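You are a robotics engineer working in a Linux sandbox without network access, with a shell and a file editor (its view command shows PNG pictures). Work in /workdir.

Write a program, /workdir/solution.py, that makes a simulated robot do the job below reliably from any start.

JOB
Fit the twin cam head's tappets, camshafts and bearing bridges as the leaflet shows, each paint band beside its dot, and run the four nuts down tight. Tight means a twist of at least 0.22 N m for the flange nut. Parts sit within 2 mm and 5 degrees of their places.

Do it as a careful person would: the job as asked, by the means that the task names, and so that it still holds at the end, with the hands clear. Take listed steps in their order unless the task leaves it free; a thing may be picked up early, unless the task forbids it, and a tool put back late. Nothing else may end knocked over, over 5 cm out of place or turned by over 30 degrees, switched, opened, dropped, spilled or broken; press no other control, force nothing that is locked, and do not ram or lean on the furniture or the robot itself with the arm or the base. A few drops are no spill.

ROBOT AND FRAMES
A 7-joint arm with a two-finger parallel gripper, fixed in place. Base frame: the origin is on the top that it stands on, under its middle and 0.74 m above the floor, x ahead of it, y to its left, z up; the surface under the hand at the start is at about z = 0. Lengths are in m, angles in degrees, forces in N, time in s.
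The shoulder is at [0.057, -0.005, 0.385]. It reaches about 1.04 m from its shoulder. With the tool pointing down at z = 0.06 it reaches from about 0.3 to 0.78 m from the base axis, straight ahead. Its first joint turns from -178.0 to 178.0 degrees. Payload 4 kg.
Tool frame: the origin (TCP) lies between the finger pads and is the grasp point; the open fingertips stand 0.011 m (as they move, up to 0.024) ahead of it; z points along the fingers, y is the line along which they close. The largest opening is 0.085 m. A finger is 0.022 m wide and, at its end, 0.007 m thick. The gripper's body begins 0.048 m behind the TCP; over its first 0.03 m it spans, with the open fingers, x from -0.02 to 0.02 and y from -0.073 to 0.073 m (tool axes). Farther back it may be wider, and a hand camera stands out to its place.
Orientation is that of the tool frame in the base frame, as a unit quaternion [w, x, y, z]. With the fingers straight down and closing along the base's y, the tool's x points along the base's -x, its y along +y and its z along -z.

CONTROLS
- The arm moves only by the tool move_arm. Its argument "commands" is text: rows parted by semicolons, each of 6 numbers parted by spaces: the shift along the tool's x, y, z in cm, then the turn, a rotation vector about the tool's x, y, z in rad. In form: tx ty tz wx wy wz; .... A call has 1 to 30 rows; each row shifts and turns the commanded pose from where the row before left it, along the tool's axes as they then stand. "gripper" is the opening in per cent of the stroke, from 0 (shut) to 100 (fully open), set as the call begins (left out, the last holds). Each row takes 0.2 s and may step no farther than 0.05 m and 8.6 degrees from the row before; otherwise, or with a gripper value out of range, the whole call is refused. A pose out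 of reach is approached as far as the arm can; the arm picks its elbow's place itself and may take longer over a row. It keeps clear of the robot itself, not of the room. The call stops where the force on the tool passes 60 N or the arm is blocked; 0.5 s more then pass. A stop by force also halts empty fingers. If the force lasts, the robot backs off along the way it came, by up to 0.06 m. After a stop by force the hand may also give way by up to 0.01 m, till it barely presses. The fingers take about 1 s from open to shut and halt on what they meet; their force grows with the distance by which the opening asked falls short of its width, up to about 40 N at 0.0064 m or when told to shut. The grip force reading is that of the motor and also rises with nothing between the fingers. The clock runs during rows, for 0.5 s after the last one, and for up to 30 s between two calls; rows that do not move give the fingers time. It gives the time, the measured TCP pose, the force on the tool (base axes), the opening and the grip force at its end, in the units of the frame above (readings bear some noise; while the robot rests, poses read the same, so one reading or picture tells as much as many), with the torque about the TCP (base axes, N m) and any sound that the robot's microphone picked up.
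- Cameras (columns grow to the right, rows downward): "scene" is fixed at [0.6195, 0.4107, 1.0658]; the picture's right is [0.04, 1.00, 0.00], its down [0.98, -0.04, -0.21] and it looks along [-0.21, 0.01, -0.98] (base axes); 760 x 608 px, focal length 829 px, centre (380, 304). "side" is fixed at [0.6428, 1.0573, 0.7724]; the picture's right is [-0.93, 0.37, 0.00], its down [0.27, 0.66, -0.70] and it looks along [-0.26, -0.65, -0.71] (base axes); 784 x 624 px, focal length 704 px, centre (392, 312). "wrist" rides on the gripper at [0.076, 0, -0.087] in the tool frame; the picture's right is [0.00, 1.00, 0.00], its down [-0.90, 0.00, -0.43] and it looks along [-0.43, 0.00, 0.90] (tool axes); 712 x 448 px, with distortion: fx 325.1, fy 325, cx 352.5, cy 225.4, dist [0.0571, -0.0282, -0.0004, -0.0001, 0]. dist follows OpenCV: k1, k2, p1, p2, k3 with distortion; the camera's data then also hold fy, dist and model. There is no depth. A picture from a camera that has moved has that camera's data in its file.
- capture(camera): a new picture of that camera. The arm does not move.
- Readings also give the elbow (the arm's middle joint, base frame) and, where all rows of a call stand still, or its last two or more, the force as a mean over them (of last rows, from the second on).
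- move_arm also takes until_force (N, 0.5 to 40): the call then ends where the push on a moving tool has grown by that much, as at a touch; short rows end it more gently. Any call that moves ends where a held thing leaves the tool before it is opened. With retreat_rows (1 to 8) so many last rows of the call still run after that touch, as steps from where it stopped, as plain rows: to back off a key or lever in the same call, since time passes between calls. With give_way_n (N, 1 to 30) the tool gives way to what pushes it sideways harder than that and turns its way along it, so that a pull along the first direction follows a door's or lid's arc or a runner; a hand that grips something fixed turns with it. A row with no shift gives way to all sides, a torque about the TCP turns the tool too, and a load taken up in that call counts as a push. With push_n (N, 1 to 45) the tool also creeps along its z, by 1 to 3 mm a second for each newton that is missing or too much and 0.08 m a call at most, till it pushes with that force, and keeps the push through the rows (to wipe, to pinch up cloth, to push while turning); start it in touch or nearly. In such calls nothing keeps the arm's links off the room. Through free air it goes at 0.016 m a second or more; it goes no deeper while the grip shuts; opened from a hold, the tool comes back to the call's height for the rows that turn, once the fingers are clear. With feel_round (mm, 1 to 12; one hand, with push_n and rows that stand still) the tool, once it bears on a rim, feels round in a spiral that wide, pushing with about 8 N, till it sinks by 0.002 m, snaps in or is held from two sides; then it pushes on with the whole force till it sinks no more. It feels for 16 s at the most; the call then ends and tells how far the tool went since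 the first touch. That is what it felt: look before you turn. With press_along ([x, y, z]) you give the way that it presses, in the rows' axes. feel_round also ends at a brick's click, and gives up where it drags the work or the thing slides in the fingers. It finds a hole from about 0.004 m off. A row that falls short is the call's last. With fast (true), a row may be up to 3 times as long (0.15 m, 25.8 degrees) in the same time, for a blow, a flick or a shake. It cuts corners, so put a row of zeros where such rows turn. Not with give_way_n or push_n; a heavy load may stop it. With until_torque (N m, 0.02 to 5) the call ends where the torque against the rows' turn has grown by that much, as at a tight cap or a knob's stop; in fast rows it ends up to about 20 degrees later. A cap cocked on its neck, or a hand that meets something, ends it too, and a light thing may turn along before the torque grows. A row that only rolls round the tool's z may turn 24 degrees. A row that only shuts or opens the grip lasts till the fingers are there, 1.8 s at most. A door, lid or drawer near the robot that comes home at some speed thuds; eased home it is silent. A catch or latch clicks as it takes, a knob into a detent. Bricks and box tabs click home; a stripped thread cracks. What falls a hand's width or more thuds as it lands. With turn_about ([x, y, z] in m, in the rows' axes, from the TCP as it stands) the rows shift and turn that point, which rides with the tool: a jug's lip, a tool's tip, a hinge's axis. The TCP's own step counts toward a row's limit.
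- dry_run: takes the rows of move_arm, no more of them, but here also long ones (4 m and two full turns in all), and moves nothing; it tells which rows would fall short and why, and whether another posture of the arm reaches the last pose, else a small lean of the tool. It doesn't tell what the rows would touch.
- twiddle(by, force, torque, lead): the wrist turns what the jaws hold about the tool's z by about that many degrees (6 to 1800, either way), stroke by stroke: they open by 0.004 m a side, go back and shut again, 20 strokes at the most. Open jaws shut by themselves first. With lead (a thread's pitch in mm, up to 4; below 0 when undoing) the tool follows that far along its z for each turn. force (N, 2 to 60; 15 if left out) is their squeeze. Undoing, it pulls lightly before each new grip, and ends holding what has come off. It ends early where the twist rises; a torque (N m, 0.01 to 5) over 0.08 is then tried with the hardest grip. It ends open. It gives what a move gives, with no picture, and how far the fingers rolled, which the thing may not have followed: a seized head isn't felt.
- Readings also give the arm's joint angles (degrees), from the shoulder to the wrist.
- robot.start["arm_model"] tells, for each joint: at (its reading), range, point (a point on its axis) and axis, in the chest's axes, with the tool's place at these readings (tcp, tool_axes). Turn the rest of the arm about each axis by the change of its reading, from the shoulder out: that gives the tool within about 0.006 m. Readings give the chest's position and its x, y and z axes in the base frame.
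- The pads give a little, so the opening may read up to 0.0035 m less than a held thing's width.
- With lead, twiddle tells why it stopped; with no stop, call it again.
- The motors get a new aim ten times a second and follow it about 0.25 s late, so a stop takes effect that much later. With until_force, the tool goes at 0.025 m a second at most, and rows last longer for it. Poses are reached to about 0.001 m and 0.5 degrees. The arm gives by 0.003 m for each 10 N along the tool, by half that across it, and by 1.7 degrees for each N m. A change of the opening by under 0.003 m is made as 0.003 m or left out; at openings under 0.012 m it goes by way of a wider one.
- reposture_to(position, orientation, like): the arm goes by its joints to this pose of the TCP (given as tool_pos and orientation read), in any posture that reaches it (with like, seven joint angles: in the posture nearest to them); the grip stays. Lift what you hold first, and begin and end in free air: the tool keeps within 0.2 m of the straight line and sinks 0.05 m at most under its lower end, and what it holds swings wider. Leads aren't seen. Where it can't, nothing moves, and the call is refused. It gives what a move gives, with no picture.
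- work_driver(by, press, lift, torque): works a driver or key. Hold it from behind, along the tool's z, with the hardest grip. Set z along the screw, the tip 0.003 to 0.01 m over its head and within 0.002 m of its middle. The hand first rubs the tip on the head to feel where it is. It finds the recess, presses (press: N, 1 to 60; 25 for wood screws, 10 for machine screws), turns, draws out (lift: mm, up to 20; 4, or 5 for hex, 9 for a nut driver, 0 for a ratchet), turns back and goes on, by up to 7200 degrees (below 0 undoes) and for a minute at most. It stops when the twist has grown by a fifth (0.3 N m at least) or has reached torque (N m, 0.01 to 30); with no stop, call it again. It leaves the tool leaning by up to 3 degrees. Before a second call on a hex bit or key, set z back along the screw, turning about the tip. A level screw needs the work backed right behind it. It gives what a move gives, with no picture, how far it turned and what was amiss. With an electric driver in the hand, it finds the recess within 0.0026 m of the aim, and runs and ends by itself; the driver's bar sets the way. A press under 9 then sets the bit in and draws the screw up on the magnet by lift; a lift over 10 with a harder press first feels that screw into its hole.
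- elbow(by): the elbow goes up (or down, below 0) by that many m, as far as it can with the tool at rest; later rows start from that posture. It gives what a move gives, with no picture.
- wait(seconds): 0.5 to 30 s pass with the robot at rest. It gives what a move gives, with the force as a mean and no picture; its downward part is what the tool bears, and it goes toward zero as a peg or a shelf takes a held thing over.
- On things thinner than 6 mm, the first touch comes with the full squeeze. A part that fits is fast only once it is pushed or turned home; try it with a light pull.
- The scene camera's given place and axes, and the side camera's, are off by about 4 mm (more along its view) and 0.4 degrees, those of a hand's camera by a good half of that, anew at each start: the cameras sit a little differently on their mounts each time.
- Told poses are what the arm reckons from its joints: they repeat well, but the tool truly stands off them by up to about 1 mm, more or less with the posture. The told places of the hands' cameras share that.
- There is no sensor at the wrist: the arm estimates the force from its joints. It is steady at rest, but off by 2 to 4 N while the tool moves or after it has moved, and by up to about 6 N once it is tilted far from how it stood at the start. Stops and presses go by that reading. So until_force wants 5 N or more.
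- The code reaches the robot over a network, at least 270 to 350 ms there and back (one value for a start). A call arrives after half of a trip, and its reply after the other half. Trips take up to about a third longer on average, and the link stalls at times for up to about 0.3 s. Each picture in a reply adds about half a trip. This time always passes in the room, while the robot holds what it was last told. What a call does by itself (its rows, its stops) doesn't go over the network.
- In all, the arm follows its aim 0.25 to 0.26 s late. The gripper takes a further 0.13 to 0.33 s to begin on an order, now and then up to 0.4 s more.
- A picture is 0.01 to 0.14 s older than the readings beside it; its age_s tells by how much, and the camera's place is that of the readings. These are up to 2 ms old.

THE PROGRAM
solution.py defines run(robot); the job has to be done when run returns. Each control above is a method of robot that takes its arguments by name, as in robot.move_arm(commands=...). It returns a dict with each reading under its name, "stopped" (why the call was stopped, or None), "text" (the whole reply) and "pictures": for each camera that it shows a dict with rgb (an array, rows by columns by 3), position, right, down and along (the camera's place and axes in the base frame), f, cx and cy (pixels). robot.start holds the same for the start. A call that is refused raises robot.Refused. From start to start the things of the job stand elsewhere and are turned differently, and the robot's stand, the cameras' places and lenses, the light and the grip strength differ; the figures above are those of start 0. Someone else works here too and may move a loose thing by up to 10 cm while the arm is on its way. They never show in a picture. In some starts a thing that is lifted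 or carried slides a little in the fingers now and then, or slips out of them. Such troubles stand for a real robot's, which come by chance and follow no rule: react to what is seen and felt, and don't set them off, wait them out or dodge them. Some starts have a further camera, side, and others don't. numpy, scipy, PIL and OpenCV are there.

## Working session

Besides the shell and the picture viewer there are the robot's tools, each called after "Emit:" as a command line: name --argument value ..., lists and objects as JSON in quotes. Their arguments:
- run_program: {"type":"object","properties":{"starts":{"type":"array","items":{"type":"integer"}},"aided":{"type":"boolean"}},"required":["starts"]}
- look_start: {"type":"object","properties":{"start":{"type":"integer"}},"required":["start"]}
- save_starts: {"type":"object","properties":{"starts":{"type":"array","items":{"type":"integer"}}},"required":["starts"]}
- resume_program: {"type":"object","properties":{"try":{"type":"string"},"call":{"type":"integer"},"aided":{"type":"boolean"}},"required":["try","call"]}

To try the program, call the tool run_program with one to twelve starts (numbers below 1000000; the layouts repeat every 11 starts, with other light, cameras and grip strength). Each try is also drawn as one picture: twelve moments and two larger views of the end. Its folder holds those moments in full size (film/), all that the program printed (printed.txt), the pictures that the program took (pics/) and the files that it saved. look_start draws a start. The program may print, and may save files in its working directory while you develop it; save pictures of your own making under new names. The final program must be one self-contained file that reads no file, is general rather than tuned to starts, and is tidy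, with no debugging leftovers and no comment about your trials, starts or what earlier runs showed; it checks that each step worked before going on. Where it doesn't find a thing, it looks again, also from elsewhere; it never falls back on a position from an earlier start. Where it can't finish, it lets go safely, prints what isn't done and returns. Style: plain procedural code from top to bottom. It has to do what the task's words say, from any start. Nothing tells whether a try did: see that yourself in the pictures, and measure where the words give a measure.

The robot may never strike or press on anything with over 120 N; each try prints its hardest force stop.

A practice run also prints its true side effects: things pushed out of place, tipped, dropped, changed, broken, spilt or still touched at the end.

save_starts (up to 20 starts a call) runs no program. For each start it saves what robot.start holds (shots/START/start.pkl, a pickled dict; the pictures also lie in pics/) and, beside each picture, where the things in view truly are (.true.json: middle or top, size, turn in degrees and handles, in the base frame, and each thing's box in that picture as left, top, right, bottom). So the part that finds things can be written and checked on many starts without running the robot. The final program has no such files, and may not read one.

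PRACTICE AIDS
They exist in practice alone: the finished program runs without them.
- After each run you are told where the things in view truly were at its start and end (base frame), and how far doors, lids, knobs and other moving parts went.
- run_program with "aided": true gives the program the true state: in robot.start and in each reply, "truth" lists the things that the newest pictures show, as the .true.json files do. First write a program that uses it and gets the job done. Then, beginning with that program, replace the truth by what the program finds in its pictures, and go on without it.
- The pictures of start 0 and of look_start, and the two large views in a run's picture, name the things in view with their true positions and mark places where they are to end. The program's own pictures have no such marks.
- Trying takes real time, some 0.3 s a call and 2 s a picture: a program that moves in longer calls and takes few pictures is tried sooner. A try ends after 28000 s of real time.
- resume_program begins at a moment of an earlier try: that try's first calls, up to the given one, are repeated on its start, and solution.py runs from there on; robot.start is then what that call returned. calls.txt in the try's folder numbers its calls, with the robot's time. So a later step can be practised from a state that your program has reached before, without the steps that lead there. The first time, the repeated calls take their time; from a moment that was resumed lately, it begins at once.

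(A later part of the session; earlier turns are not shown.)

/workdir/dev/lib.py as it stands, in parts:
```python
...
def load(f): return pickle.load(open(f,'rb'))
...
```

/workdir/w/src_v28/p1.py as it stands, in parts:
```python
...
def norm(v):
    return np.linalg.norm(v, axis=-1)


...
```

```bash
cd /workdir && sed -n 1560,2067p solution.py
```

```text
def clasps_of(thing):
    """Where the jaws may close on a part: its pose, a frame in it whose y they close along, a width and a price.

    As a last resort a part that leans is taken across a level direction, though it then shifts in the jaws.
    """
    part, across = PARTS[thing.kind], turned([90 * DEG, 0, 0])
    middle = middle_of(thing.kind, ORIGIN)
    if part.shape == 'camshaft':
        return [(thing.pose, rolled((vec(0.008, 0, 0), EYE), roll * DEG), part.width, 0) for roll in range(0, 180, 10)]
    if part.shape == 'bridge':
        squared = rolled(compose(thing.pose, (middle, EYE)), -wrap(np.arctan2(*thing.pose[1][2, 1:]), np.pi / 2))
        clasps = [(pose, (middle + vec(x, 0, 0), axes), width, price + 450 * abs(x))
                  for pose, price in ((thing.pose, 0), (compose(squared, (-middle, EYE)), 40))
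                  for x in (0, -0.046, 0.046) for axes, width in ((EYE, part.width), (across, part.height))]
    else:
        point, width = (-0.0074 * UP, FLANGE) if part.shape == 'nut' else (middle, part.width)
        clasps = [(pose, (point, EYE), width, 0) for pose in turns_of(thing.pose, 12)[:6]]
        clasps.append((thing.pose, (middle, across), part.height, 0))
        for _, axes in turns_of((middle, thing.pose[1].T), 24)[:12]:
            span = (hull_of(thing.kind, ORIGIN) - middle) @ axes[:, 1]
            point = middle + axes @ vec(0, (span.max() + span.min()) / 2, 0.002)
            clasps.append((thing.pose, (point, axes), np.ptp(span), 40))
    return [clasp for clasp in clasps if abs(clasp[0][1][2] @ clasp[1][1][:, 1]) < 0.35]


def may_lean(ups):
    """Whether the hand may be held with each of these upward directions in its own frame."""
    x, y, z = np.moveaxis(ups, -1, 0)
    return (z < -np.cos(52 * DEG)) & (x > -np.sin(42 * DEG)) & (np.abs(y) < np.sin(42 * DEG))


def turning_grips(thing):
    """Ways to take a part as it lies and let it go in another attitude, or so near to one that it tips into it."""
    kind, shape = thing.kind, PARTS[thing.kind].shape
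    tipping = {'tappet': {0: 20, 1: 20}, 'nut': {0: 40, 1: 10}}.get(shape, {})
    ends = [(rank, miss * DEG, stance @ turned([0, miss * DEG, 0])) for rank, stance in stances_of(kind)
            for miss in range(-40, 41, 10) if abs(miss) <= tipping.get(rank, 0)]
    prices, ups, soles = map(np.array, zip(*[(25 * rank + 10 * abs(miss), axes[2], lowest_of(kind, (0 * UP, axes)))
                                             for rank, miss, axes in ends]))
    under = level_at(middle_of(kind, thing.pose)) if shape in ('tappet', 'nut') else 0.0
    floor = max(lowest_of(kind, thing.pose), under) + 0.0012
    for pose, clasp, width, extra in clasps_of(thing):
        hand = corners_of(hand_boxes(ORIGIN, width))
        for side, pitch in product((0, np.pi), np.arange(-180, 180, 10) * DEG):
            axes = clasp[1] @ attitude(side, (pitch, 0))
            leans = tilt_of(-pose[1] @ axes) + np.arccos(np.clip(-ups @ axes[:, 2], -1, 1))
            for along, depth in PAD_SPOTS if may_lean(pose[1][2] @ axes) else []:
                grip = clasp[0] - axes @ vec(along, 0, tip_length(width) - depth), axes
                tool, corners = compose(pose, grip), grip[0] + hand @ axes.T
                drops = np.maximum(soles + 0.001 - (corners @ ups.T).min(0), 0)
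                grip_price = extra + 200 * abs(along) + 0.02 / depth + 15 * balks_at(tool)
                costs = prices + grip_price + 3 * leans + 1000 * drops
                fits = may_lean(ups @ axes) & (drops < (0.007 if tipping else 0.0005))
                if pose[0][2] + min(corners @ pose[1][2]) > floor:
                    for k in sorted(np.flatnonzero(fits), key=costs.__getitem__)[:3]:
                        rank, miss, stance = ends[k]
                        yield SimpleNamespace(price=costs[k], pose=pose, grip=grip, tool=tool, width=width, rank=rank,
                                              miss=miss, stance=((drops[k] - soles[k]) * UP, stance))


def free_spots(near):
    """Places on the bare table, those first that leave the hand most room to lean either way."""
    places, room = world.places[::5, ::5].reshape(-1, 3), world.room[::5, ::5].ravel()
    merit = (np.minimum(room, 0.06) + 0.3 * np.minimum(norm(places - world.head[0]), 0.22)
             - 0.3 * np.abs(norm(places - SHOULDER * [1, 1, 0]) - 0.45) - 0.06 * norm(places - near))
    return [places[k] for k in np.argsort(-merit) if room[k] > 0.028][:24]


def on_bare_table(points):
    columns, rows = ((points - world.places[0, 0])[:, :2] / CELL).round().astype(int).T
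    return (np.take(world.room, rows * len(world.room) + columns, mode='clip') > 0.012).all()


def can_go_on(kind, pose, points):
    """Whether the hand could lean over a part that rests like this as its next quarter turn needs."""
    x, _, z = pose[1].T
    side = x if abs(z[2]) > 0.7 or kind == 'bridge' and abs(x[2]) < 0.7 else z
    tools = [attitude(heading(way * side), (-way * 45 * DEG, 0)) for way in (-1, 1)]
    tools = [(middle_of(kind, pose) - 0.018 * axes[:, 2], axes) for axes in tools]
    return any(workable(tool) and room_at(tool, opening(kind), points) > 0.006 and reachable(tool) for tool in tools)


def rests_for(kind, option, points):
    """Where there is room to set down a part gripped and turned as the option says: a camshaft on its cradles."""
    shaft = PARTS[kind].shape == 'camshaft'
    if shaft:
        rests = [(world.homes[kind][0], world.homes[kind][1] @ option.stance[1])] if kind in world.homes else []
    else:
        stance = option.stance[0] - middle_of(kind, (0 * UP, option.stance[1])) * [1, 1, 0], option.stance[1]
        rests = [compose(frame, stance) for spot in free_spots(option.pose[0]) for frame in turns_of((spot, EYE), 12)]
    for rest in rests:
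        tool = compose(rest, option.grip)
        if workable(tool) and room_at(tool, option.width + RELEASE, points) > (0.002 if shaft else 0.008):
            if shaft or on_bare_table(hull_of(kind, rest)) and (not option.rank or can_go_on(kind, rest, points)):
                yield rest


def plan_aside(thing):
    """The cheapest way to set a part down nearer to upright, or where it can be turned so. None if there is none."""
    points, own = clutter_round(thing), surface_points(part_boxes(thing.kind, thing.pose))
    options = [option for option in turning_grips(thing) if workable(option.tool)]
    options.sort(key=lambda option: option.price)
    for least, play, obstacles in ((0.002, 0.012, points), (0.0005, 0.007, clutter_round(thing, rims=False))):
        obstacles = obstacles[norm(obstacles - thing.pose[0]) < 0.25]
        roomy = (option for option in options if clearance(option.tool, option.width + play, own) > 0
                 and room_at(option.tool, option.width + play, obstacles) > least)
        for option in islice(roomy, 1000 if PARTS[thing.kind].shape == 'camshaft' else 60):
            for rest in rests_for(thing.kind, option, points):
                if not reachable(option.tool):
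                    break
                if reachable(compose(rest, option.grip)):
                    return SimpleNamespace(**vars(option), rest=rest, gap=option.width + play)
    return None


# ---------------------------------------------------------------- picking and placing

def holding():
    return world.held is not None and arm.gap > world.width - 0.005


def grasp(kind, pose, tool, widths, spare=0.003):
    """Lower the open jaws over a part, to within spare, and shut them. Tells whether they hold something this wide."""
    gap = arm.gap
    if lower_to(tool) < spare:
        set_jaws(0)
        if widths[0] - 0.0025 < arm.gap < widths[1] + 0.0025:
            world.kind, world.width, world.held = kind, arm.gap, compose(inverse(arm.pose), pose)
            return True
        set_jaws(gap)
    return False


def pick(thing, plan):
    """Take an upright thing as planned. Tells whether it is in the hand."""
    kind, pose, cams = thing.kind, plan.take, []
    free = freedom(x=0.005, y=0.005, z=0.0005, yaw=0.05 * (PARTS[kind].shape != 'tappet'))
    if not travel(aloft(compose(pose, plan.grip))):
        return False
    for height in (0.028 + PARTS[kind].bite, 0.0):
        cams.append(snapshot())
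        seen = fit(kind, pose, cams, free, (0.006, 0.003, 0.002, 0.0012), spin(heading(pose[1][:, 0])))
        if convincing(seen, cams[-1]) and norm(seen.shift[:3]) < 0.008:
            pose = at_height(seen.pose, pose[0][2]) if abs(seen.shift[2]) < 0.002 else seen.pose
        elif not thing.stray:
            return False
        if height and move(backed(compose(pose, plan.grip), height)):
            return False
    depth = plan.grip[0] @ plan.grip[1][:, 2] + tip_length(PARTS[kind].width)
    return grasp(kind, pose, compose(pose, plan.grip), [PARTS[kind].width] * 2, max(0.003, depth - 0.007))


def let_go():
    set_jaws(world.width + RELEASE)
    world.held = None
    move(backed(arm.aim, 0.04))


def set_down(tool):
    """Carry what is held to this pose of the tool and let go where it touches. Tells whether it was carried there."""
    if not travel(aloft(tool)) or not holding():
        return False
    hover_over(tool)
    lower_to(raised(tool, -0.004), 6)
    let_go()
    return True


def set_aside(thing):
    """Move a part that cannot be fitted as it lies. Returns the pose in which it was left, or None."""
    plan = plan_aside(thing)
    if not plan:
        world.balked.append(thing.pose)
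        return None
    set_jaws(plan.gap)
    if travel(aloft(plan.tool)):
        hover_over(plan.tool)
        if grasp(thing.kind, plan.pose, plan.tool, (NUT_HEIGHT, plan.width)):
            if set_down(compose(plan.rest, inverse(world.held))):
                return compose(plan.rest, (0 * UP, turned([0, -plan.miss, 0])))
            if not holding():
                return None
            set_down(plan.tool)
    world.balked.append(plan.tool)
    return None


def measure_held(cam):
    """Update where the part sits in the fingers: a little to one side, or lower down if it has slid."""
    pose = compose(cam.tool, world.held)
    along, across = pose[1][:, 0], cam.tool[1][:, 1]
    frame = np.c_[along, across, np.cross(along, across)]
    slides = np.array([backed(cam.tool, -by)[0] for by in np.arange(0, 0.016, 0.0005)]) - cam.tool[0]
    slid, least = ranked(world.kind, [pose], [cam], slides)[0].pose, 0.7
    for guess, free in ((pose, freedom(x=0.002, y=0.0003, z=0.0005, pitch=0.005)), (slid, freedom(y=0.0003, z=0.002))):
        seen = fit(world.kind, guess, [cam], free, (0.002, 0.0015, 0.0012), frame)
        if seen.count > 14 and seen.share > least and abs(seen.shift[0]) < 0.0013:
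            world.held = compose(inverse(cam.tool), seen.pose)
            return
        least = min(least, max(seen.share + 0.2, 0.55))


def tool_for(put):
    return compose(compose(world.head, put), inverse(world.held))


def insert(plan):
    """Lower the held part into its place on the head. Tells whether it went far enough to be let go."""
    part = PARTS[world.kind]
    for _ in range(3):
        if not travel(aloft(tool_for(plan.put))) or not holding():
            return False
        cam = snapshot()
        measure_held(cam)
        if not track_head(cam):
            if find_head():
                continue
            return False
        if move(raised(tool_for(plan.put), part.entry + 0.016)) or not holding():
            return False
        if not track_head(snapshot(), 0.5):
            continue
        goal = at_height(tool_for(plan.put), compose(plan.put, plan.grip)[0][2] + part.short)
        lower_to(raised(tool_for(plan.put), part.entry + 0.005), 8)
        for push in (lambda: lower_to(goal, 8), lambda: lower_to(raised(goal, -0.003), 18),
                     lambda: measure_held(snapshot()), feel_in):
            if not holding():
                return False
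            push()
            if arm.pose[0][2] < max(tool_for(plan.put)[0][2], goal[0][2]) + part.slack:
                return True
    return False


def height_over(kind, place):
    """How far a part stands above its place on the head, or None if it does not show there."""
    cam = snapshot()
    world.fitted.append((kind, place))
    track_head(cam)
    world.fitted.pop()
    free = freedom(x=0.0003, y=0.0003, z=0.005)
    seen = fit(kind, compose(world.head, place), [cam], free, (0.006, 0.003, 0.002, 0.0012))
    return seen.shift[2] if seen.count > 15 and seen.share > 0.55 else None


def press(kind, place):
    """Press on a part's place with the shut fingers. Returns how far above that place they meet something."""
    position, axes = compose(world.head, place)
    position = position + UP * (tip_length(0) + PARTS[kind].width / 2 * (PARTS[kind].shape == 'camshaft'))
    tool = min(turns_of((position, attitude(heading(axes[:, 0]))), 2), key=lambda tool: abs(roll_of(tool)))
    set_jaws(0)
    if not travel(aloft(tool)):
        return None
    hover_over(tool)
    over = lower_to(raised(tool, -0.008), 16) - 0.008
    move(raised(arm.aim, 0.04))
    return over


def seated(kind, place):
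    """Whether the part is seen at its place, or else felt or seen there once it has been pressed down."""
    for measure in (height_over, press, height_over):
        over = measure(kind, place)
        if over is not None and -0.003 < over < 0.0016:
            return True
    return False


# ---------------------------------------------------------------- the nuts

def find_nut(guess):
    """Where the nut stands on its stud and how its flats are turned, or None."""
    cam = snapshot()
    turns = [spun(guess, yaw * DEG) for yaw in range(0, 60, 6)]
    guess = ranked('nut', turns, [cam], grid_of((0.009, 0.009, 0), (0.0005, 0.0005, 1)))[0].pose
    seen = fit('nut', guess, [cam], freedom(x=0.002, y=0.002, yaw=0.2), (0.0015, 0.0012, 0.001))
    return seen.pose if seen.count > 20 and seen.share > 0.6 and looks_like('nut', seen.pose, cam) else None


def find_nut_again(place, height):
    """Find the head anew, which may have been dragged along, and look for the nut on its stud."""
    if not find_head():
        return None
    tool = grip_on(at_height(compose(world.head, place), height))
    travel(aloft(tool))
    move(raised(tool, 0.012))
    return find_nut(at_height(compose(world.head, place), height))


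def grip_on(nut):
    """The tool's pose on two flats of the nut, with the wrist wound back for a stroke."""
    yaw = yaw_and_lean(arm.aim[1])[0] + ROLL - wrist_roll()
    yaw -= (yaw - heading(nut[1][:, 0])) % (60 * DEG)
    return nut[0] + UP * (tip_length(PARTS['nut'].width) - PARTS['nut'].bite), attitude(yaw)


def on_flats():
    return abs(arm.gap - 0.0129) < 0.0009


def jaws_spread():
    """Whether the nut has resisted till its corners spread the jaws, which takes a twist of more than TIGHT."""
    return not on_flats() and arm.gap > PARTS['nut'].width


def stroke():
    """Turn the gripped nut as far as the wrist goes, and on by small steps once it resists."""
    if roll_by(-ROLL - wrist_roll(), -0.001, until_torque=TIGHT):
        for _ in range(10):
            if not on_flats() or wrist_roll() < -ROLL - 10 * DEG or roll_by(-4 * DEG, 0):
                break


def bear_down():
    """A short turn with the fingertips pressed on the flange, whose friction adds to the twist that the flats take."""
    if not follow([arm.aim] * 6 + [spun(arm.aim, 3 * k * DEG) for k in range(1, 7)], push_n=25):
        follow([arm.aim] * 6, push_n=3)


def nudge_back(home):
    """The strokes drag the loose head along a little: bring the gripped nut back towards this place of the tool."""
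    drift = (arm.pose[0] - home) * [1, 1, 0]
    if norm(drift) > 0.003 and on_flats():
        move((arm.aim[0] - unit(drift) * min(norm(drift), 0.008), arm.aim[1]), step=0.003)


def run_down(place):
    """Turn the nut down its stud, stroke by stroke, and tighten it. Tells whether it is tight; None if it is not there.

    A weak grip is spread by little more than the twist that is asked for, and so bears down for one more turn.
    """
    nut, deeper, snug, tight = compose(world.head, place), 0.0, False, False
    if not (world.berth and alike(world.berth, world.head, 0.02, 10 * DEG)):
        world.berth = world.head
    set_jaws(opening('nut'))
    travel(aloft(grip_on(nut)))
    for _ in range(22):
        roll_by(roll_of(grip_on(nut)) - wrist_roll(), 0.005)
        nut = find_nut(nut) or find_nut_again(place, nut[0][2])
        if nut is None:
            return None
        move(raised(grip_on(nut), -deeper))
        set_jaws(0)
        if on_flats():
            before, start, home = wrist_roll(), arm.pose[0], arm.pose[0] + compose(world.berth, place)[0] - nut[0]
            enough = snug or arm.reply['gripper_force'] > FIRM_GRIP
            if snug:
                bear_down()
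            else:
                stroke()
            snug = jaws_spread()
            tight = snug and enough
            nudge_back(home)
            angle = wrist_roll() - before
            nut = nut[0] + (arm.pose[0] - start) * [1, 1, 0], nut[1]
            nut = spun(at_height(nut, max(nut[0][2] + PITCH * angle / (2 * np.pi), NUT_TOP)), angle)
        if not snug and not on_flats():
            deeper += 0.0008 if arm.gap < PARTS['nut'].width else -0.0008
        set_jaws(opening('nut'))
        if tight:
            break
    move(raised(arm.aim, 0.035))
    return tight or snug


# ---------------------------------------------------------------- the job

def leaflet():
    """The leaflet's steps: each part and its place on the head."""
    sides = ('inlet', CAM_LINE), ('exhaust', -CAM_LINE)
    for side, y in sides:
        for x in BORES:
            yield side + ' tappet', (vec(x, y, TAPPET_TOP), EYE)
    for side, y in sides:
        yield side + ' camshaft', (vec(0, y, SADDLE), EYE)
    for x in (-PEDESTAL, PEDESTAL):
        yield 'bridge', (vec(x, 0, BRIDGE_TOP), spin(90 * DEG))
    for x in (-PEDESTAL, PEDESTAL):
        for y in (-STUD_LINE, STUD_LINE):
            yield 'nut', (vec(x, y, STUD_TOP - LEAD_IN + NUT_HEIGHT), EYE)


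def step_at(thing):
    """The step whose place the part is already in, though perhaps not all the way down, or None."""
    part = PARTS[thing.kind]
    period, tilt = vec(*{'bridge': (180, 8), 'camshaft': (360, 4.5)}.get(part.shape, (1, 8))) * DEG
    for step in world.todo:
        offset, axes = compose(inverse(compose(world.head, step[1])), thing.pose)
        if (step[0] == thing.kind and norm(offset[:2]) < 0.003 and abs(wrap(heading(axes[:, 0]), period)) < 5 * DEG
                and tilt_of(axes) < tilt and (-0.01 if part.shape == 'nut' else -0.004) < offset[2] < part.entry):
            return step
    return None


def next_part(kind):
    """The loose part of this kind that has given least trouble: a stray first, else the nearest to the head."""
    return min(loose(kind), key=lambda thing: (sum(norm(tool[0] - thing.pose[0]) < 0.035 for tool in world.balked) // 2,
                                               not thing.stray, norm(thing.pose[0] - world.head[0])))


def secure(step, height):
    """See that a part is seated at its place, or run a nut down from this height, and tick the step off if so."""
    kind, place = step
    firm = run_down(at_height(place, height)) if kind == 'nut' else seated(kind, place) or None
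    if firm is not None:
        world.fitted.append((kind, at_height(place, NUT_TOP) if kind == 'nut' else place))
        world.todo = [other for other in world.todo if other is not step]
        world.untightened += [step] * (not firm)


def deliver(thing, plan):
    """Fit the held part, or take it back if it will not go in. Returns its pose if it was left at its place.

    A camshaft that has once been out of hand may have rolled, and is not ticked off before it has been inspected.
    """
    tool, step = arm.pose, world.todo[0]
    inserted = insert(plan)
    if inserted:
        let_go()
    elif holding():
        world.balked.append(tool)
        set_down(tool)
    world.held, rest = None, compose(world.head, plan.put)
    if norm((arm.pose[0] - rest[0])[:2]) > 0.03:
        return None
    if PARTS[thing.kind].shape != 'camshaft' or inserted and not thing.stray:
        secure(step, step[1][0][2])
    return rest


def fit_part(kind):
    """Fetch a part of this kind and fit it at the next place. Tells whether that worked."""
    count = wanted(kind)
    if not loose(kind):
        find_part(kind, world.trays[PARTS[kind].tray])
    for _ in range(14):
        if not loose(kind):
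            break
        thing = next_part(kind)
        forget(thing)
        if step_at(thing):
            secure(step_at(thing), thing.pose[0][2])
        if wanted(kind) < count:
            return True
        if abs(arm.gap - opening(kind)) > 0.002:
            set_jaws(opening(kind))
        world.refused, near, rest = [], middle_of(kind, thing.pose), None
        plan = plan_for(thing, world.todo[0][1])
        if plan and pick(thing, plan):
            rest, near = deliver(thing, plan), arm.pose[0]
        elif plan:
            world.balked.append(compose(plan.take, plan.grip))
        elif world.places is not None:
            rest = set_aside(thing)
            near = middle_of(kind, rest) if rest else arm.pose[0] if world.held else near
        world.held = None
        if wanted(kind) < count:
            return True
        if not (rest and inspect(kind, middle_of(kind, rest), rest)):
            find_part(kind, near * [1, 1, 0])
    return False


def do_job():
    if not learn_camera():
        return
    find_trays()
    plan_tour()
    shape = None
    while world.todo:
        kind = world.todo[0][0]
        if PARTS[kind].shape != shape:
            shape, world.before = PARTS[kind].shape, survey(world.tour)
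        if not fit_part(kind):
            return


def begin(robot):
    """Take the first readings, and start with nothing known of the table."""
    arm.robot, arm.bias = robot, np.zeros(3)
    take_reading(robot.start)
    camera = told_pose(robot.start['pictures']['wrist'])
    arm.camera = CAMERA, arm.pose[1].T @ camera[1]
    arm.bias = arm.pose[0] - compose(camera, inverse(arm.camera))[0]
    take_reading(robot.start)
    reset_aim()
    world.todo, world.fitted, world.untightened = list(leaflet()), [], []
    world.mount, world.balance = ORIGIN, np.ones(3, np.float32)
    world.head, world.berth, world.front, world.trays, world.pans = None, None, None, {}, []
    world.loose, world.homes, world.driver, world.easel = [], {}, [], np.zeros((0, 3))
    world.tour, world.before, world.places, world.room = [], [], None, None
    world.balked, world.refused = [], []
    world.kind, world.width, world.held = None, 0.0, None


def run(robot):
    begin(robot)
    try:
        do_job()
    except robot.Refused as refusal:
        print('The robot refused a call: %s' % refusal)
    if holding():
        lower_to(at_height(arm.aim, 0.02))
        let_go()
    move(at_height(arm.aim, 0.25))
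    for kind, place in world.untightened + world.todo:
        print('Not done: the %s at x = %.0f mm, y = %.0f mm on the head.' % (kind, *1000 * place[0][:2]))
```

```bash
cd /workdir && python3 - <<'E'
import glob,cv2,numpy as np,re
# last wrist picture of each of the four nuts is hard to index; show the last two wrist pictures and the last film frame
ims=[]
for d in sorted(glob.glob('runs/038_start*')):
    ps=sorted(glob.glob(d+'/pics/*wrist.png'))
    im=cv2.imread(ps[-1])[120:400,200:520]
    im=cv2.resize(im,None,fx=1.25,fy=1.25,interpolation=cv2.INTER_CUBIC)
    cv2.putText(im,d[-7:],(4,16),0,.6,(0,255,255),2); ims.append(im)
rows=[np.hstack(ims[i:i+4]) for i in range(0,12,4)]
cv2.imwrite('w/a.png',np.vstack(rows))
ims=[]
for d in sorted(glob.glob('runs/038_start*')):
    f=sorted(glob.glob(d+'/film/*.png'))[-1]
    im=cv2.imread(f); print(f,im.shape)
    im=cv2.resize(im,(480,384),interpolation=cv2.INTER_AREA)
    cv2.putText(im,d[-7:],(4,16),0,.6,(0,255,255),2); ims.append(im)
rows=[np.hstack(ims[i:i+4]) for i in range(0,12,4)]
cv2.imwrite('w/b.png',np.vstack(rows))
E
```

```text
runs/038_start88/film/11_1171s.png (400, 640, 3)
runs/038_start89/film/11_1152s.png (400, 640, 3)
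runs/038_start90/film/11_1290s.png (400, 640, 3)
runs/038_start91/film/11_1294s.png (400, 640, 3)
runs/038_start92/film/11_1168s.png (400, 640, 3)
runs/038_start93/film/11_1127s.png (400, 640, 3)
runs/038_start94/film/11_1249s.png (400, 640, 3)
runs/038_start95/film/11_1132s.png (400, 640, 3)
runs/038_start96/film/11_1496s.png (400, 640, 3)
runs/038_start97/film/11_1144s.png (400, 640, 3)
runs/038_start98/film/11_1144s.png (400, 640, 3)
runs/038_start99/film/11_1114s.png (400, 640, 3)
```

View /workdir/w/a.png

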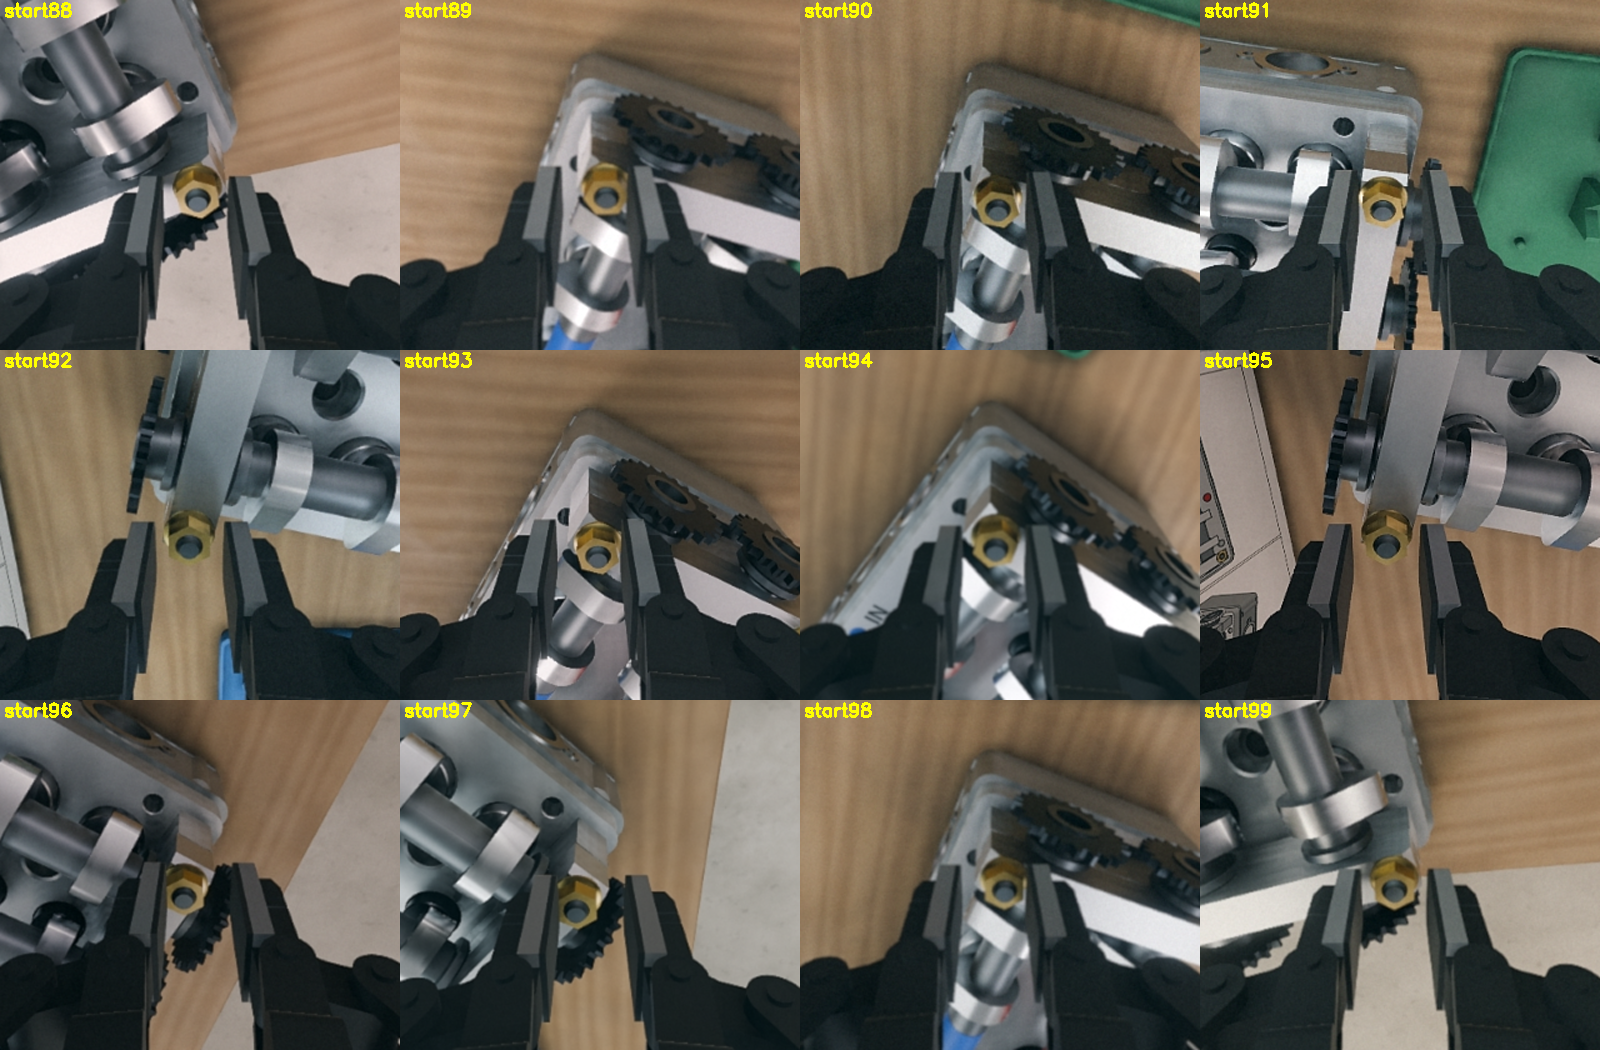

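View /workdir/w/b.png

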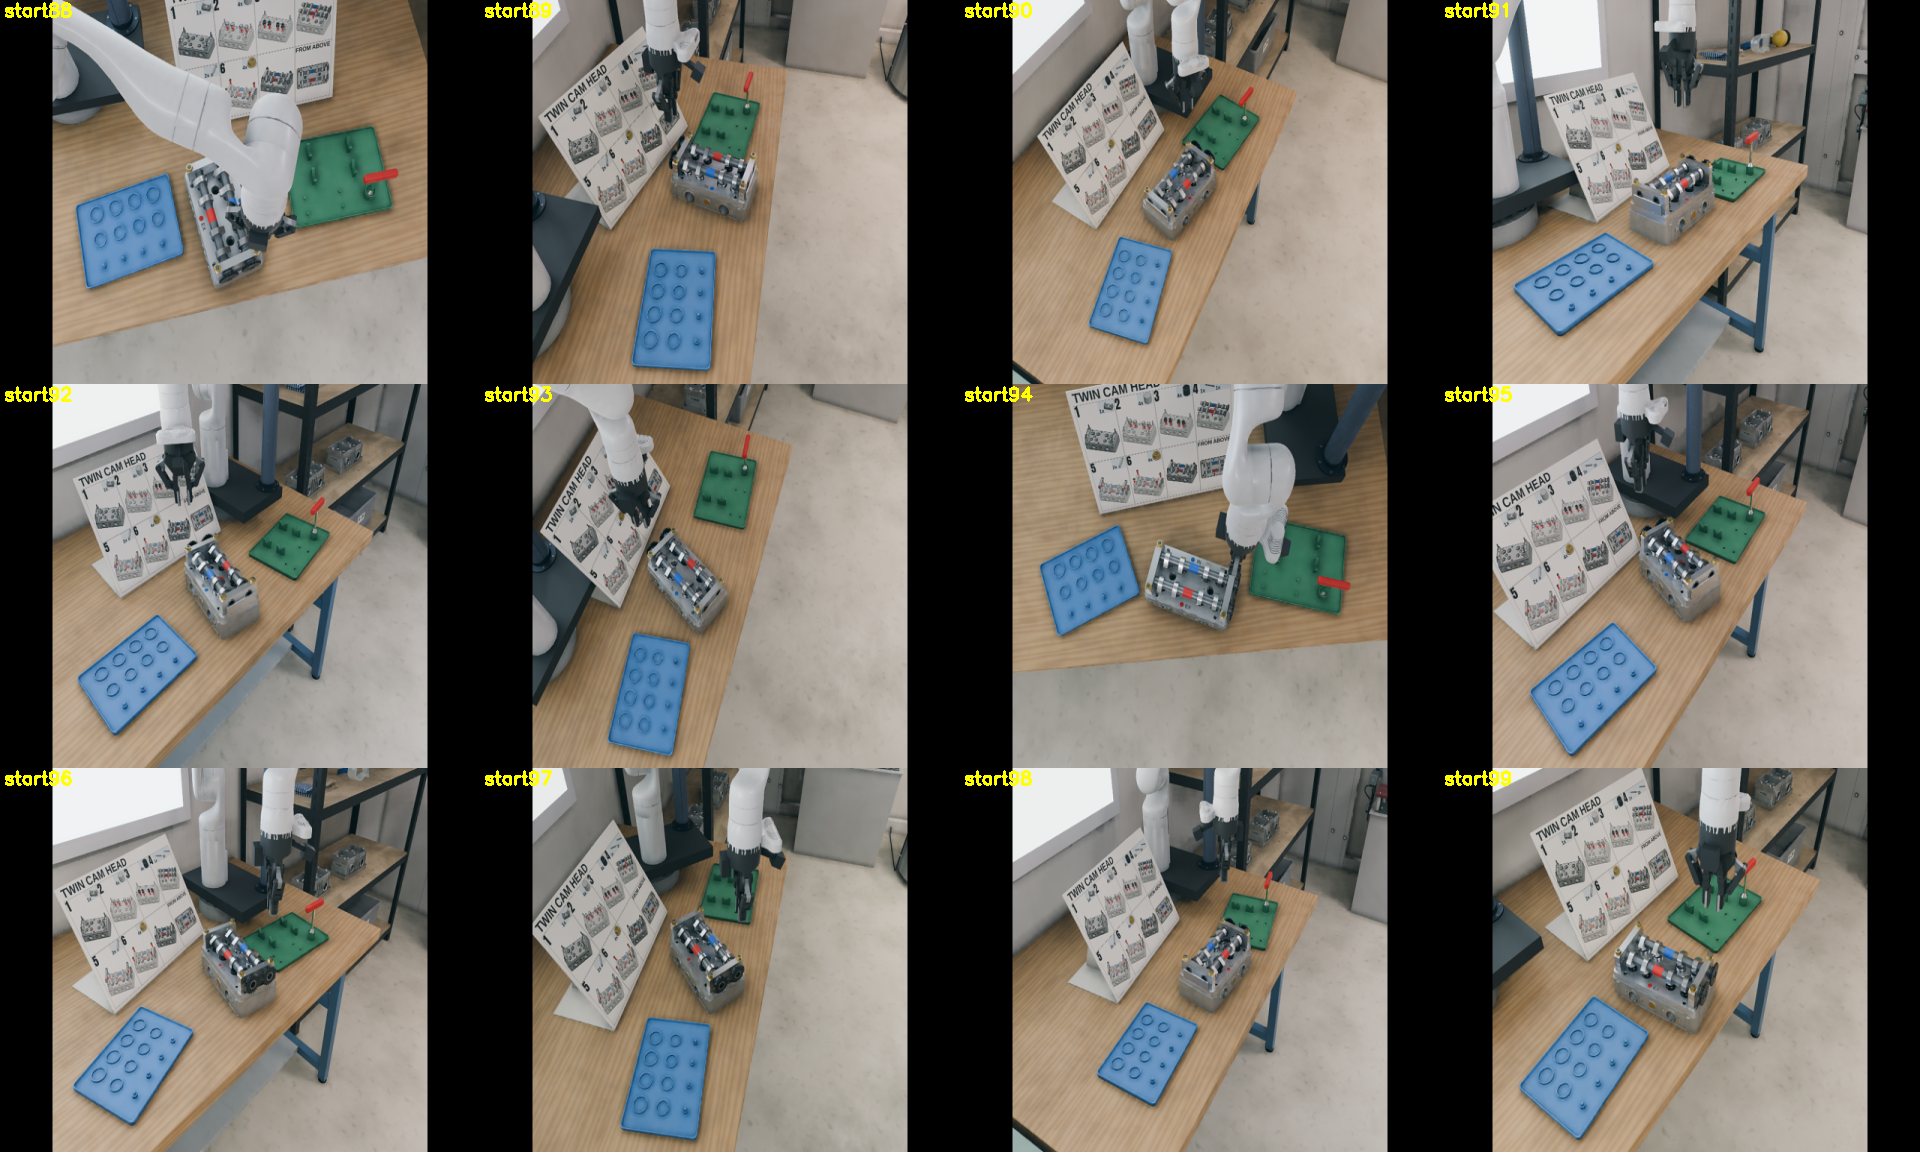

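```bash
cd /workdir && cat runs/038_start88/pics/685_wrist.json | head -c 700; echo; python3 - <<'E'
import glob,cv2,numpy as np,json
H={88:(.41,.366,10),89:(.391,.417,171),90:(.35,.315,169),91:(.37,.329,90),92:(.337,.327,-102),93:(.369,.292,157),94:(.359,.419,159),95:(.258,.322,-107),96:(.251,.323,78),97:(.475,-.004,5),98:(.324,.408,175),99:(.41,.367,11)}
ims=[]
for s,(x,y,a) in H.items():
    a=np.radians(a); R=np.array([[np.cos(a),-np.sin(a)],[np.sin(a),np.cos(a)]])
    p=np.r_[np.array([x,y])+R@[-.1025,-.0473],.112]
    best=None
    for f in sorted(glob.glob(f'runs/038_start{s}/pics/*wrist.json')):
        j=json.load(open(f)); c=np.array(j['position']); r,d,al=map(np.array,(j['right'],j['down'],j['along']))
        z=.90*al-.43*d; xx=-.43*al-.90*d
        t=c-.076*xx+.087*z
        if np.linalg.norm(t[:2]-p[:2])<.02 and t[2]<.15: best=f
    im=cv2.imread(best[:-4]+'png')[190:370,270:450]
    im=cv2.resize(im,None,fx=2,fy=2,interpolation=cv2.INTER_CUBIC)
    cv2.putText(im,f'{s} '+best[-14:-11],(4,16),0,.6,(0,255,255),2); ims.append(im)
cv2.imwrite('w/a.png',np.vstack([np.hstack(ims[i:i+4]) for i in range(0,12,4)]))
for s in (91,96):
    print(s)
    out=[]
    for f in sorted(glob.glob(f'runs/038_start{s}/pics/*wrist.json')):
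        j=json.load(open(f)); c=np.array(j['position']); r,d,al=map(np.array,(j['right'],j['down'],j['along']))
        z=.90*al-.43*d; xx=-.43*al-.90*d
        t=c-.076*xx+.087*z
        out.append('%s:%d,%d,%d'%(f[-14:-11],*(t*1000)))
    print(' '.join(out))
E
```

```text
{"position": [0.4294, 0.4485, 0.2223], "right": [0.246, 0.9693, -0.0007], "down": [0.876, -0.2221, 0.4281], "along": [0.4148, -0.1059, -0.9038], "f": 325.1, "cx": 352.5, "cy": 225.4, "fy": 325.0, "dist": [0.0571, -0.0282, -0.0004, -0.0001, 0], "model": "radial", "age_s": 0.031}
91
000:528,50,315 006:311,288,381 009:381,326,177 011:346,315,177 014:353,351,177 017:360,26,251 020:398,330,357 022:397,628,249 025:385,644,251 027:320,336,357 030:342,31,251 036:309,97,168 038:308,97,79 043:333,257,169 046:333,257,107 052:333,257,125 058:305,49,169 061:305,48,79 066:332,299,169 069:332,298,108 075:332,298,126 081:302,-1,169 083:302,-1,80 088:331,367,168 091:332,368,107 096:331,368,126 102:298,-53,168 105:298,-52,80 110:330,406,168 112:330,407,106 118:330,406,125 122:363,93,168 124:363,93,79 129:388,259,167 131:389,258,106 137:389,258,125 143:359,43,168 145:359,43,79 150:388,297,168 152:388,298,107 157:388,298,126 163:356,-5,168 165:355,-5,79 170:385,367,169 172:386,367,108 177:386,368,126 184:352,-55,168 186:352,-55,79 191:386,409,168 193:386,408,107 198:386,409,125 203:360,26,251 205:398,329,357 207:397,628,249 209:385,644,251 212:322,336,358 214:342,31,252 219:313,629,169 221:313,629,82 227:358,330,245 231:359,26,253 234:397,330,358 236:397,627,249 238:385,644,252 240:322,336,357 243:340,31,251 247:261,605,157 251:288,671,160 256:362,640,160 260:335,575,156 265:312,635,168 268:313,635,85 273:360,336,245 277:359,26,252 280:397,329,359 282:397,628,249 284:385,644,251 286:320,336,358 288:340,31,252 293:261,607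,156 297:287,674,159 301:362,644,159 305:335,577,157 311:315,633,169 313:326,634,89 317:327,335,169 319:327,334,125 330:337,276,211 334:388,339,212 338:325,390,211 342:275,327,211 343:275,327,211 349:370,631,169 351:369,631,82 355:386,340,169 357:387,341,119 362:388,342,129 367:359,26,251 369:398,330,358 371:397,628,249 373:386,644,251 375:320,336,357 377:341,30,251 383:410,587,168 385:410,586,74 389:362,229,169 391:362,230,159 396:361,231,158 401:444,587,168 403:443,588,74 407:358,436,169 409:358,435,160 414:358,435,159 418:359,26,251 420:398,330,358 424:398,628,250 426:385,644,250 428:321,335,357 430:341,31,251 435:418,90,168 437:418,88,70 442:409,231,168 444:408,230,156 452:409,231,173 458:409,230,141 465:409,230,141 471:409,230,139 478:410,230,138 484:409,230,137 490:410,230,136 497:410,230,135 508:413,39,169 510:413,39,70 514:315,229,169 516:314,230,156 526:314,229,173 532:315,229,141 538:315,228,140 545:315,228,139 552:314,229,138 559:313,229,137 577:314,230,136 584:314,228,136 594:410,-10,169 596:411,-9,69 601:406,436,169 603:407,434,155 612:407,434,175 618:407,435,143 626:404,435,140 633:405,436,139 640:405,435,138 648:405,435,137 655:405,436,136 662:405,436,135 674:403,-60,169 676:406,-60,70 680:313,432,169 682:318,431,157 690:318,431,175 697:311,434,141 705:311,434,140 712:312,433,139 719:313,433,138 737:315,434,138 744:313,434,136 751:314,433,136
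96
000:374,288,335 003:258,319,245 006:262,328,178 008:231,310,178 011:230,346,177 015:619,334,252 017:242,365,357 020:-3,318,252 023:-6,299,251 027:244,286,359 030:620,313,252 036:555,253,169 038:555,253,79 044:199,259,170 046:200,259,108 052:200,259,126 058:602,270,168 061:603,270,80 066:208,297,168 069:208,298,105 075:209,298,125 081:649,285,168 083:650,286,79 088:222,365,168 091:222,365,106 097:223,366,125 102:695,302,169 105:696,302,78 110:231,406,169 112:231,407,107 118:231,407,125 122:536,305,169 124:537,304,79 129:254,248,167 131:255,247,106 137:255,247,125 143:583,321,169 145:583,321,79 150:263,286,167 152:264,287,106 157:263,287,124 163:630,338,168 165:630,338,79 170:277,354,168 172:276,354,106 178:277,355,125 183:678,355,169 185:678,355,79 190:285,394,169 192:286,395,108 198:285,394,125 202:620,334,251 204:241,364,357 206:-3,318,251 210:-6,299,251 214:244,288,359 216:620,314,251 260:-12,253,169 263:-10,272,91 268:241,328,245 273:619,335,252 275:242,366,358 277:-3,320,251 279:-5,298,251 283:243,287,359 285:619,314,252 289:39,228,161 293:20,298,157 298:-57,276,156 355:-14,255,168 357:-13,270,97 362:228,338,211 364:230,338,131 370:244,322,246 375:619,335,252 377:242,365,357 379:-2,319,251 381:-5,299,252 385:244,287,359 387:620,313,253 392:235,277,213 396:269,352,212 400:195,385,212 404:161,312,212 410:214,337,168 412:203,338,142 416:218,333,169 418:219,333,130 429:162,313,210 433:196,386,211 437:270,351,211 441:236,278,211 442:236,278,211 447:-9,304,169 449:-9,304,82 455:242,328,245 459:619,334,252 461:242,365,358 463:-3,318,252 467:-5,298,252 470:244,288,359 472:619,315,250 476:47,272,157 480:31,352,157 485:-47,335,157 492:6,312,186 497:-3,310,169 499:-1,329,86 503:269,325,168 506:266,325,130 516:214,308,211 520:259,377,211 524:326,332,211 528:282,265,212 529:282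,265,212 532:619,334,251 534:242,366,356 536:-2,319,252 538:-5,299,252 541:244,287,359 543:620,313,252 548:41,340,170 550:41,340,74 555:223,227,169 557:223,227,157 562:223,227,158 566:44,373,168 568:44,373,73 572:265,428,168 574:264,427,156 579:264,427,159 589:619,335,252 591:241,365,357 593:-3,318,251 596:-6,298,251 599:245,289,359 601:619,316,251 607:517,357,169 609:517,356,70 613:267,217,170 615:268,218,158 623:269,215,173 629:270,216,142 636:269,216,140 642:270,216,139 648:270,216,138 655:271,216,137 661:270,216,136 667:270,216,135 683:564,375,169 686:564,372,69 690:176,234,168 692:176,237,156 700:176,234,174 706:176,235,141 713:177,235,140 719:177,234,139 725:179,233,138 732:176,235,137 740:176,236,136 747:176,235,135 760:611,391,169 762:611,389,70 766:310,417,168 768:309,416,156 777:310,416,173 783:311,417,141 789:312,416,140 795:313,417,139 802:313,415,138 809:310,417,137 816:311,416,136 823:310,416,134 834:660,404,167 837:656,405,70 841:217,435,170 843:222,433,156 851:220,433,174 858:217,436,142 865:218,436,141 873:218,436,139 880:218,436,137 887:217,436,137 894:218,436,136 902:218,436,135
```

View /workdir/w/a.png

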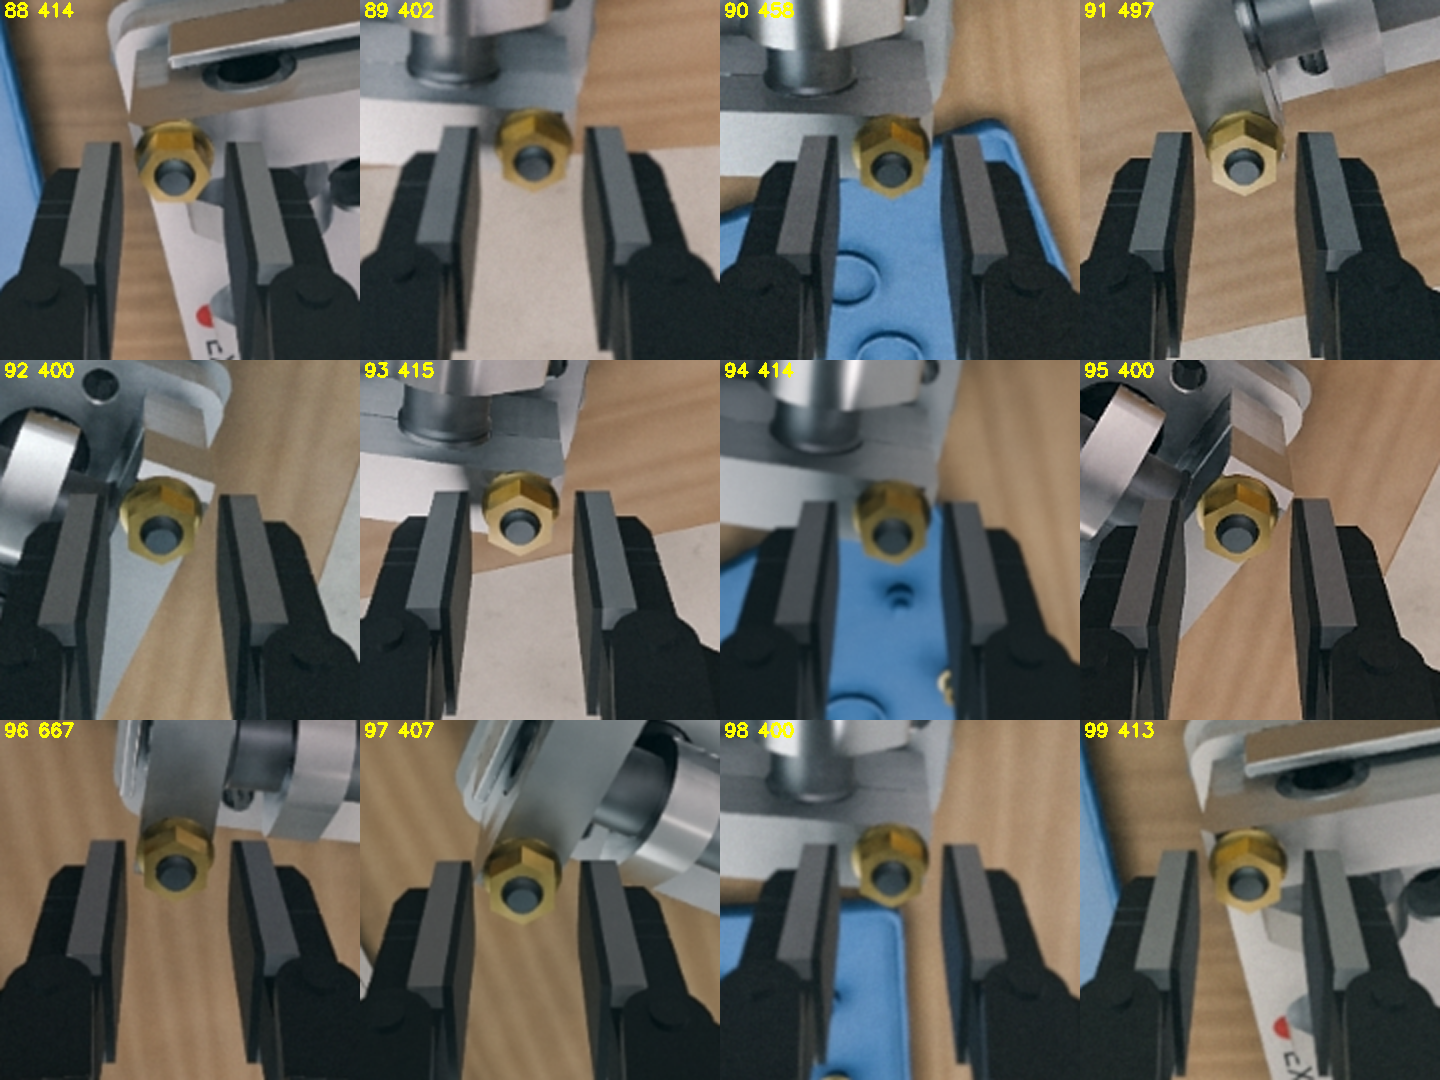

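```bash
cd /workdir && python3 - <<'E'
import cv2,numpy as np
L=[(91,219),(91,221),(91,265),(91,268),(91,311),(91,313),(96,260),(96,263),(96,355),(96,357),(96,362),(96,364),(96,370),(96,392),(96,410),(96,412),(96,416),(96,418),(96,447),(96,449),(96,497),(96,499),(96,503),(96,506)]
ims=[]
for s,n in L:
    im=cv2.imread(f'runs/038_start{s}/pics/{n:03d}_wrist.png')
    im=cv2.resize(im,None,fx=.65,fy=.65,interpolation=cv2.INTER_AREA)
    cv2.putText(im,f'{s} {n}',(4,16),0,.6,(0,255,255),2); ims.append(im)
cv2.imwrite('w/a.png',np.vstack([np.hstack(ims[i:i+4]) for i in range(0,24,4)]))
E
grep -n "def convincing" -A14 solution.py; grep -n "def looks_like" -A32 solution.py
```

```text
1005:def convincing(thing, cam):
1006-    least = 0.33 if PARTS[thing.kind].shape == 'camshaft' else 0.52
1007-    return thing.count > 24 and thing.share > 0.65 and thing.match > least and looks_like(thing.kind, thing.pose, cam)
1008-
1009-
1010-def sprocket_first(pose, cam):
1011-    """The camshaft's pose with x towards its black sprocket, or None if its ends do not tell."""
1012-    disc = vec(0.124, 0, 0) + around(0 * UP, 0.018, 24)[:, [2, 0, 1]]
1013-    poses = [spun(pose, yaw) for yaw in (0, np.pi)]
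1014-    paint = mean_colour(cam, around(pose[0] + 0.009 * UP, 0.004)).max()
1015-    shades = [mean_colour(cam, p + disc[disc[:, 2] > 0] @ axes.T).max() / paint for p, axes in poses]
1016-    one, other = np.nan_to_num(shades, nan=0.27)
1017-    return poses[int(other < one)] if min(one, other) < min(0.75 * max(one, other), 0.271) else None
1018-
1019-
990:def looks_like(kind, pose, cam):
991-    """Whether the colours at this pose are those of the part."""
992-    shape = PARTS[kind].shape
993-    if shape == 'nut':
994-        return tinge(mean_colour(cam, around(pose[0], 0.0056)), 'yellow') > 0.02
995-    if shape == 'camshaft':
996-        band, bare = (mean_colour(cam, pose[0] + 0.009 * UP + np.outer(xs, pose[1][:, 0]))
997-                      for xs in (np.linspace(-0.01, 0.01, 9), vec(-24, -21, -18, 18, 21, 24) / 1000))
998-        return tinge(band, band_colour(kind)) > 0.12 > tinge(bare, band_colour(kind))
999-    top = mean_colour(cam, around(pose[0], 0.005 if shape == 'bridge' else 0.008))
1000-    black = kind == 'exhaust tappet'
1001-    limits = {'blue': 0.17 if black else 0.08, 'green': 0.08, 'yellow': 0.1}
1002-    return all(tinge(top, name) < most for name, most in limits.items()) and (black or top.mean() > 70)
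1003-
1004-
1005-def convincing(thing, cam):
1006-    least = 0.33 if PARTS[thing.kind].shape == 'camshaft' else 0.52
1007-    return thing.count > 24 and thing.share > 0.65 and thing.match > least and looks_like(thing.kind, thing.pose, cam)
1008-
1009-
1010-def sprocket_first(pose, cam):
1011-    """The camshaft's pose with x towards its black sprocket, or None if its ends do not tell."""
1012-    disc = vec(0.124, 0, 0) + around(0 * UP, 0.018, 24)[:, [2, 0, 1]]
1013-    poses = [spun(pose, yaw) for yaw in (0, np.pi)]
1014-    paint = mean_colour(cam, around(pose[0] + 0.009 * UP, 0.004)).max()
1015-    shades = [mean_colour(cam, p + disc[disc[:, 2] > 0] @ axes.T).max() / paint for p, axes in poses]
1016-    one, other = np.nan_to_num(shades, nan=0.27)
1017-    return poses[int(other < one)] if min(one, other) < min(0.75 * max(one, other), 0.271) else None
1018-
1019-
1020-def parts_in(cam, kind, centre, half):
1021-    """The parts of this kind that lie within half of centre, at its height."""
1022-    found = [fit(kind, pose, [cam], spans=(0.005, 0.003, 0.002, 0.0015))
```

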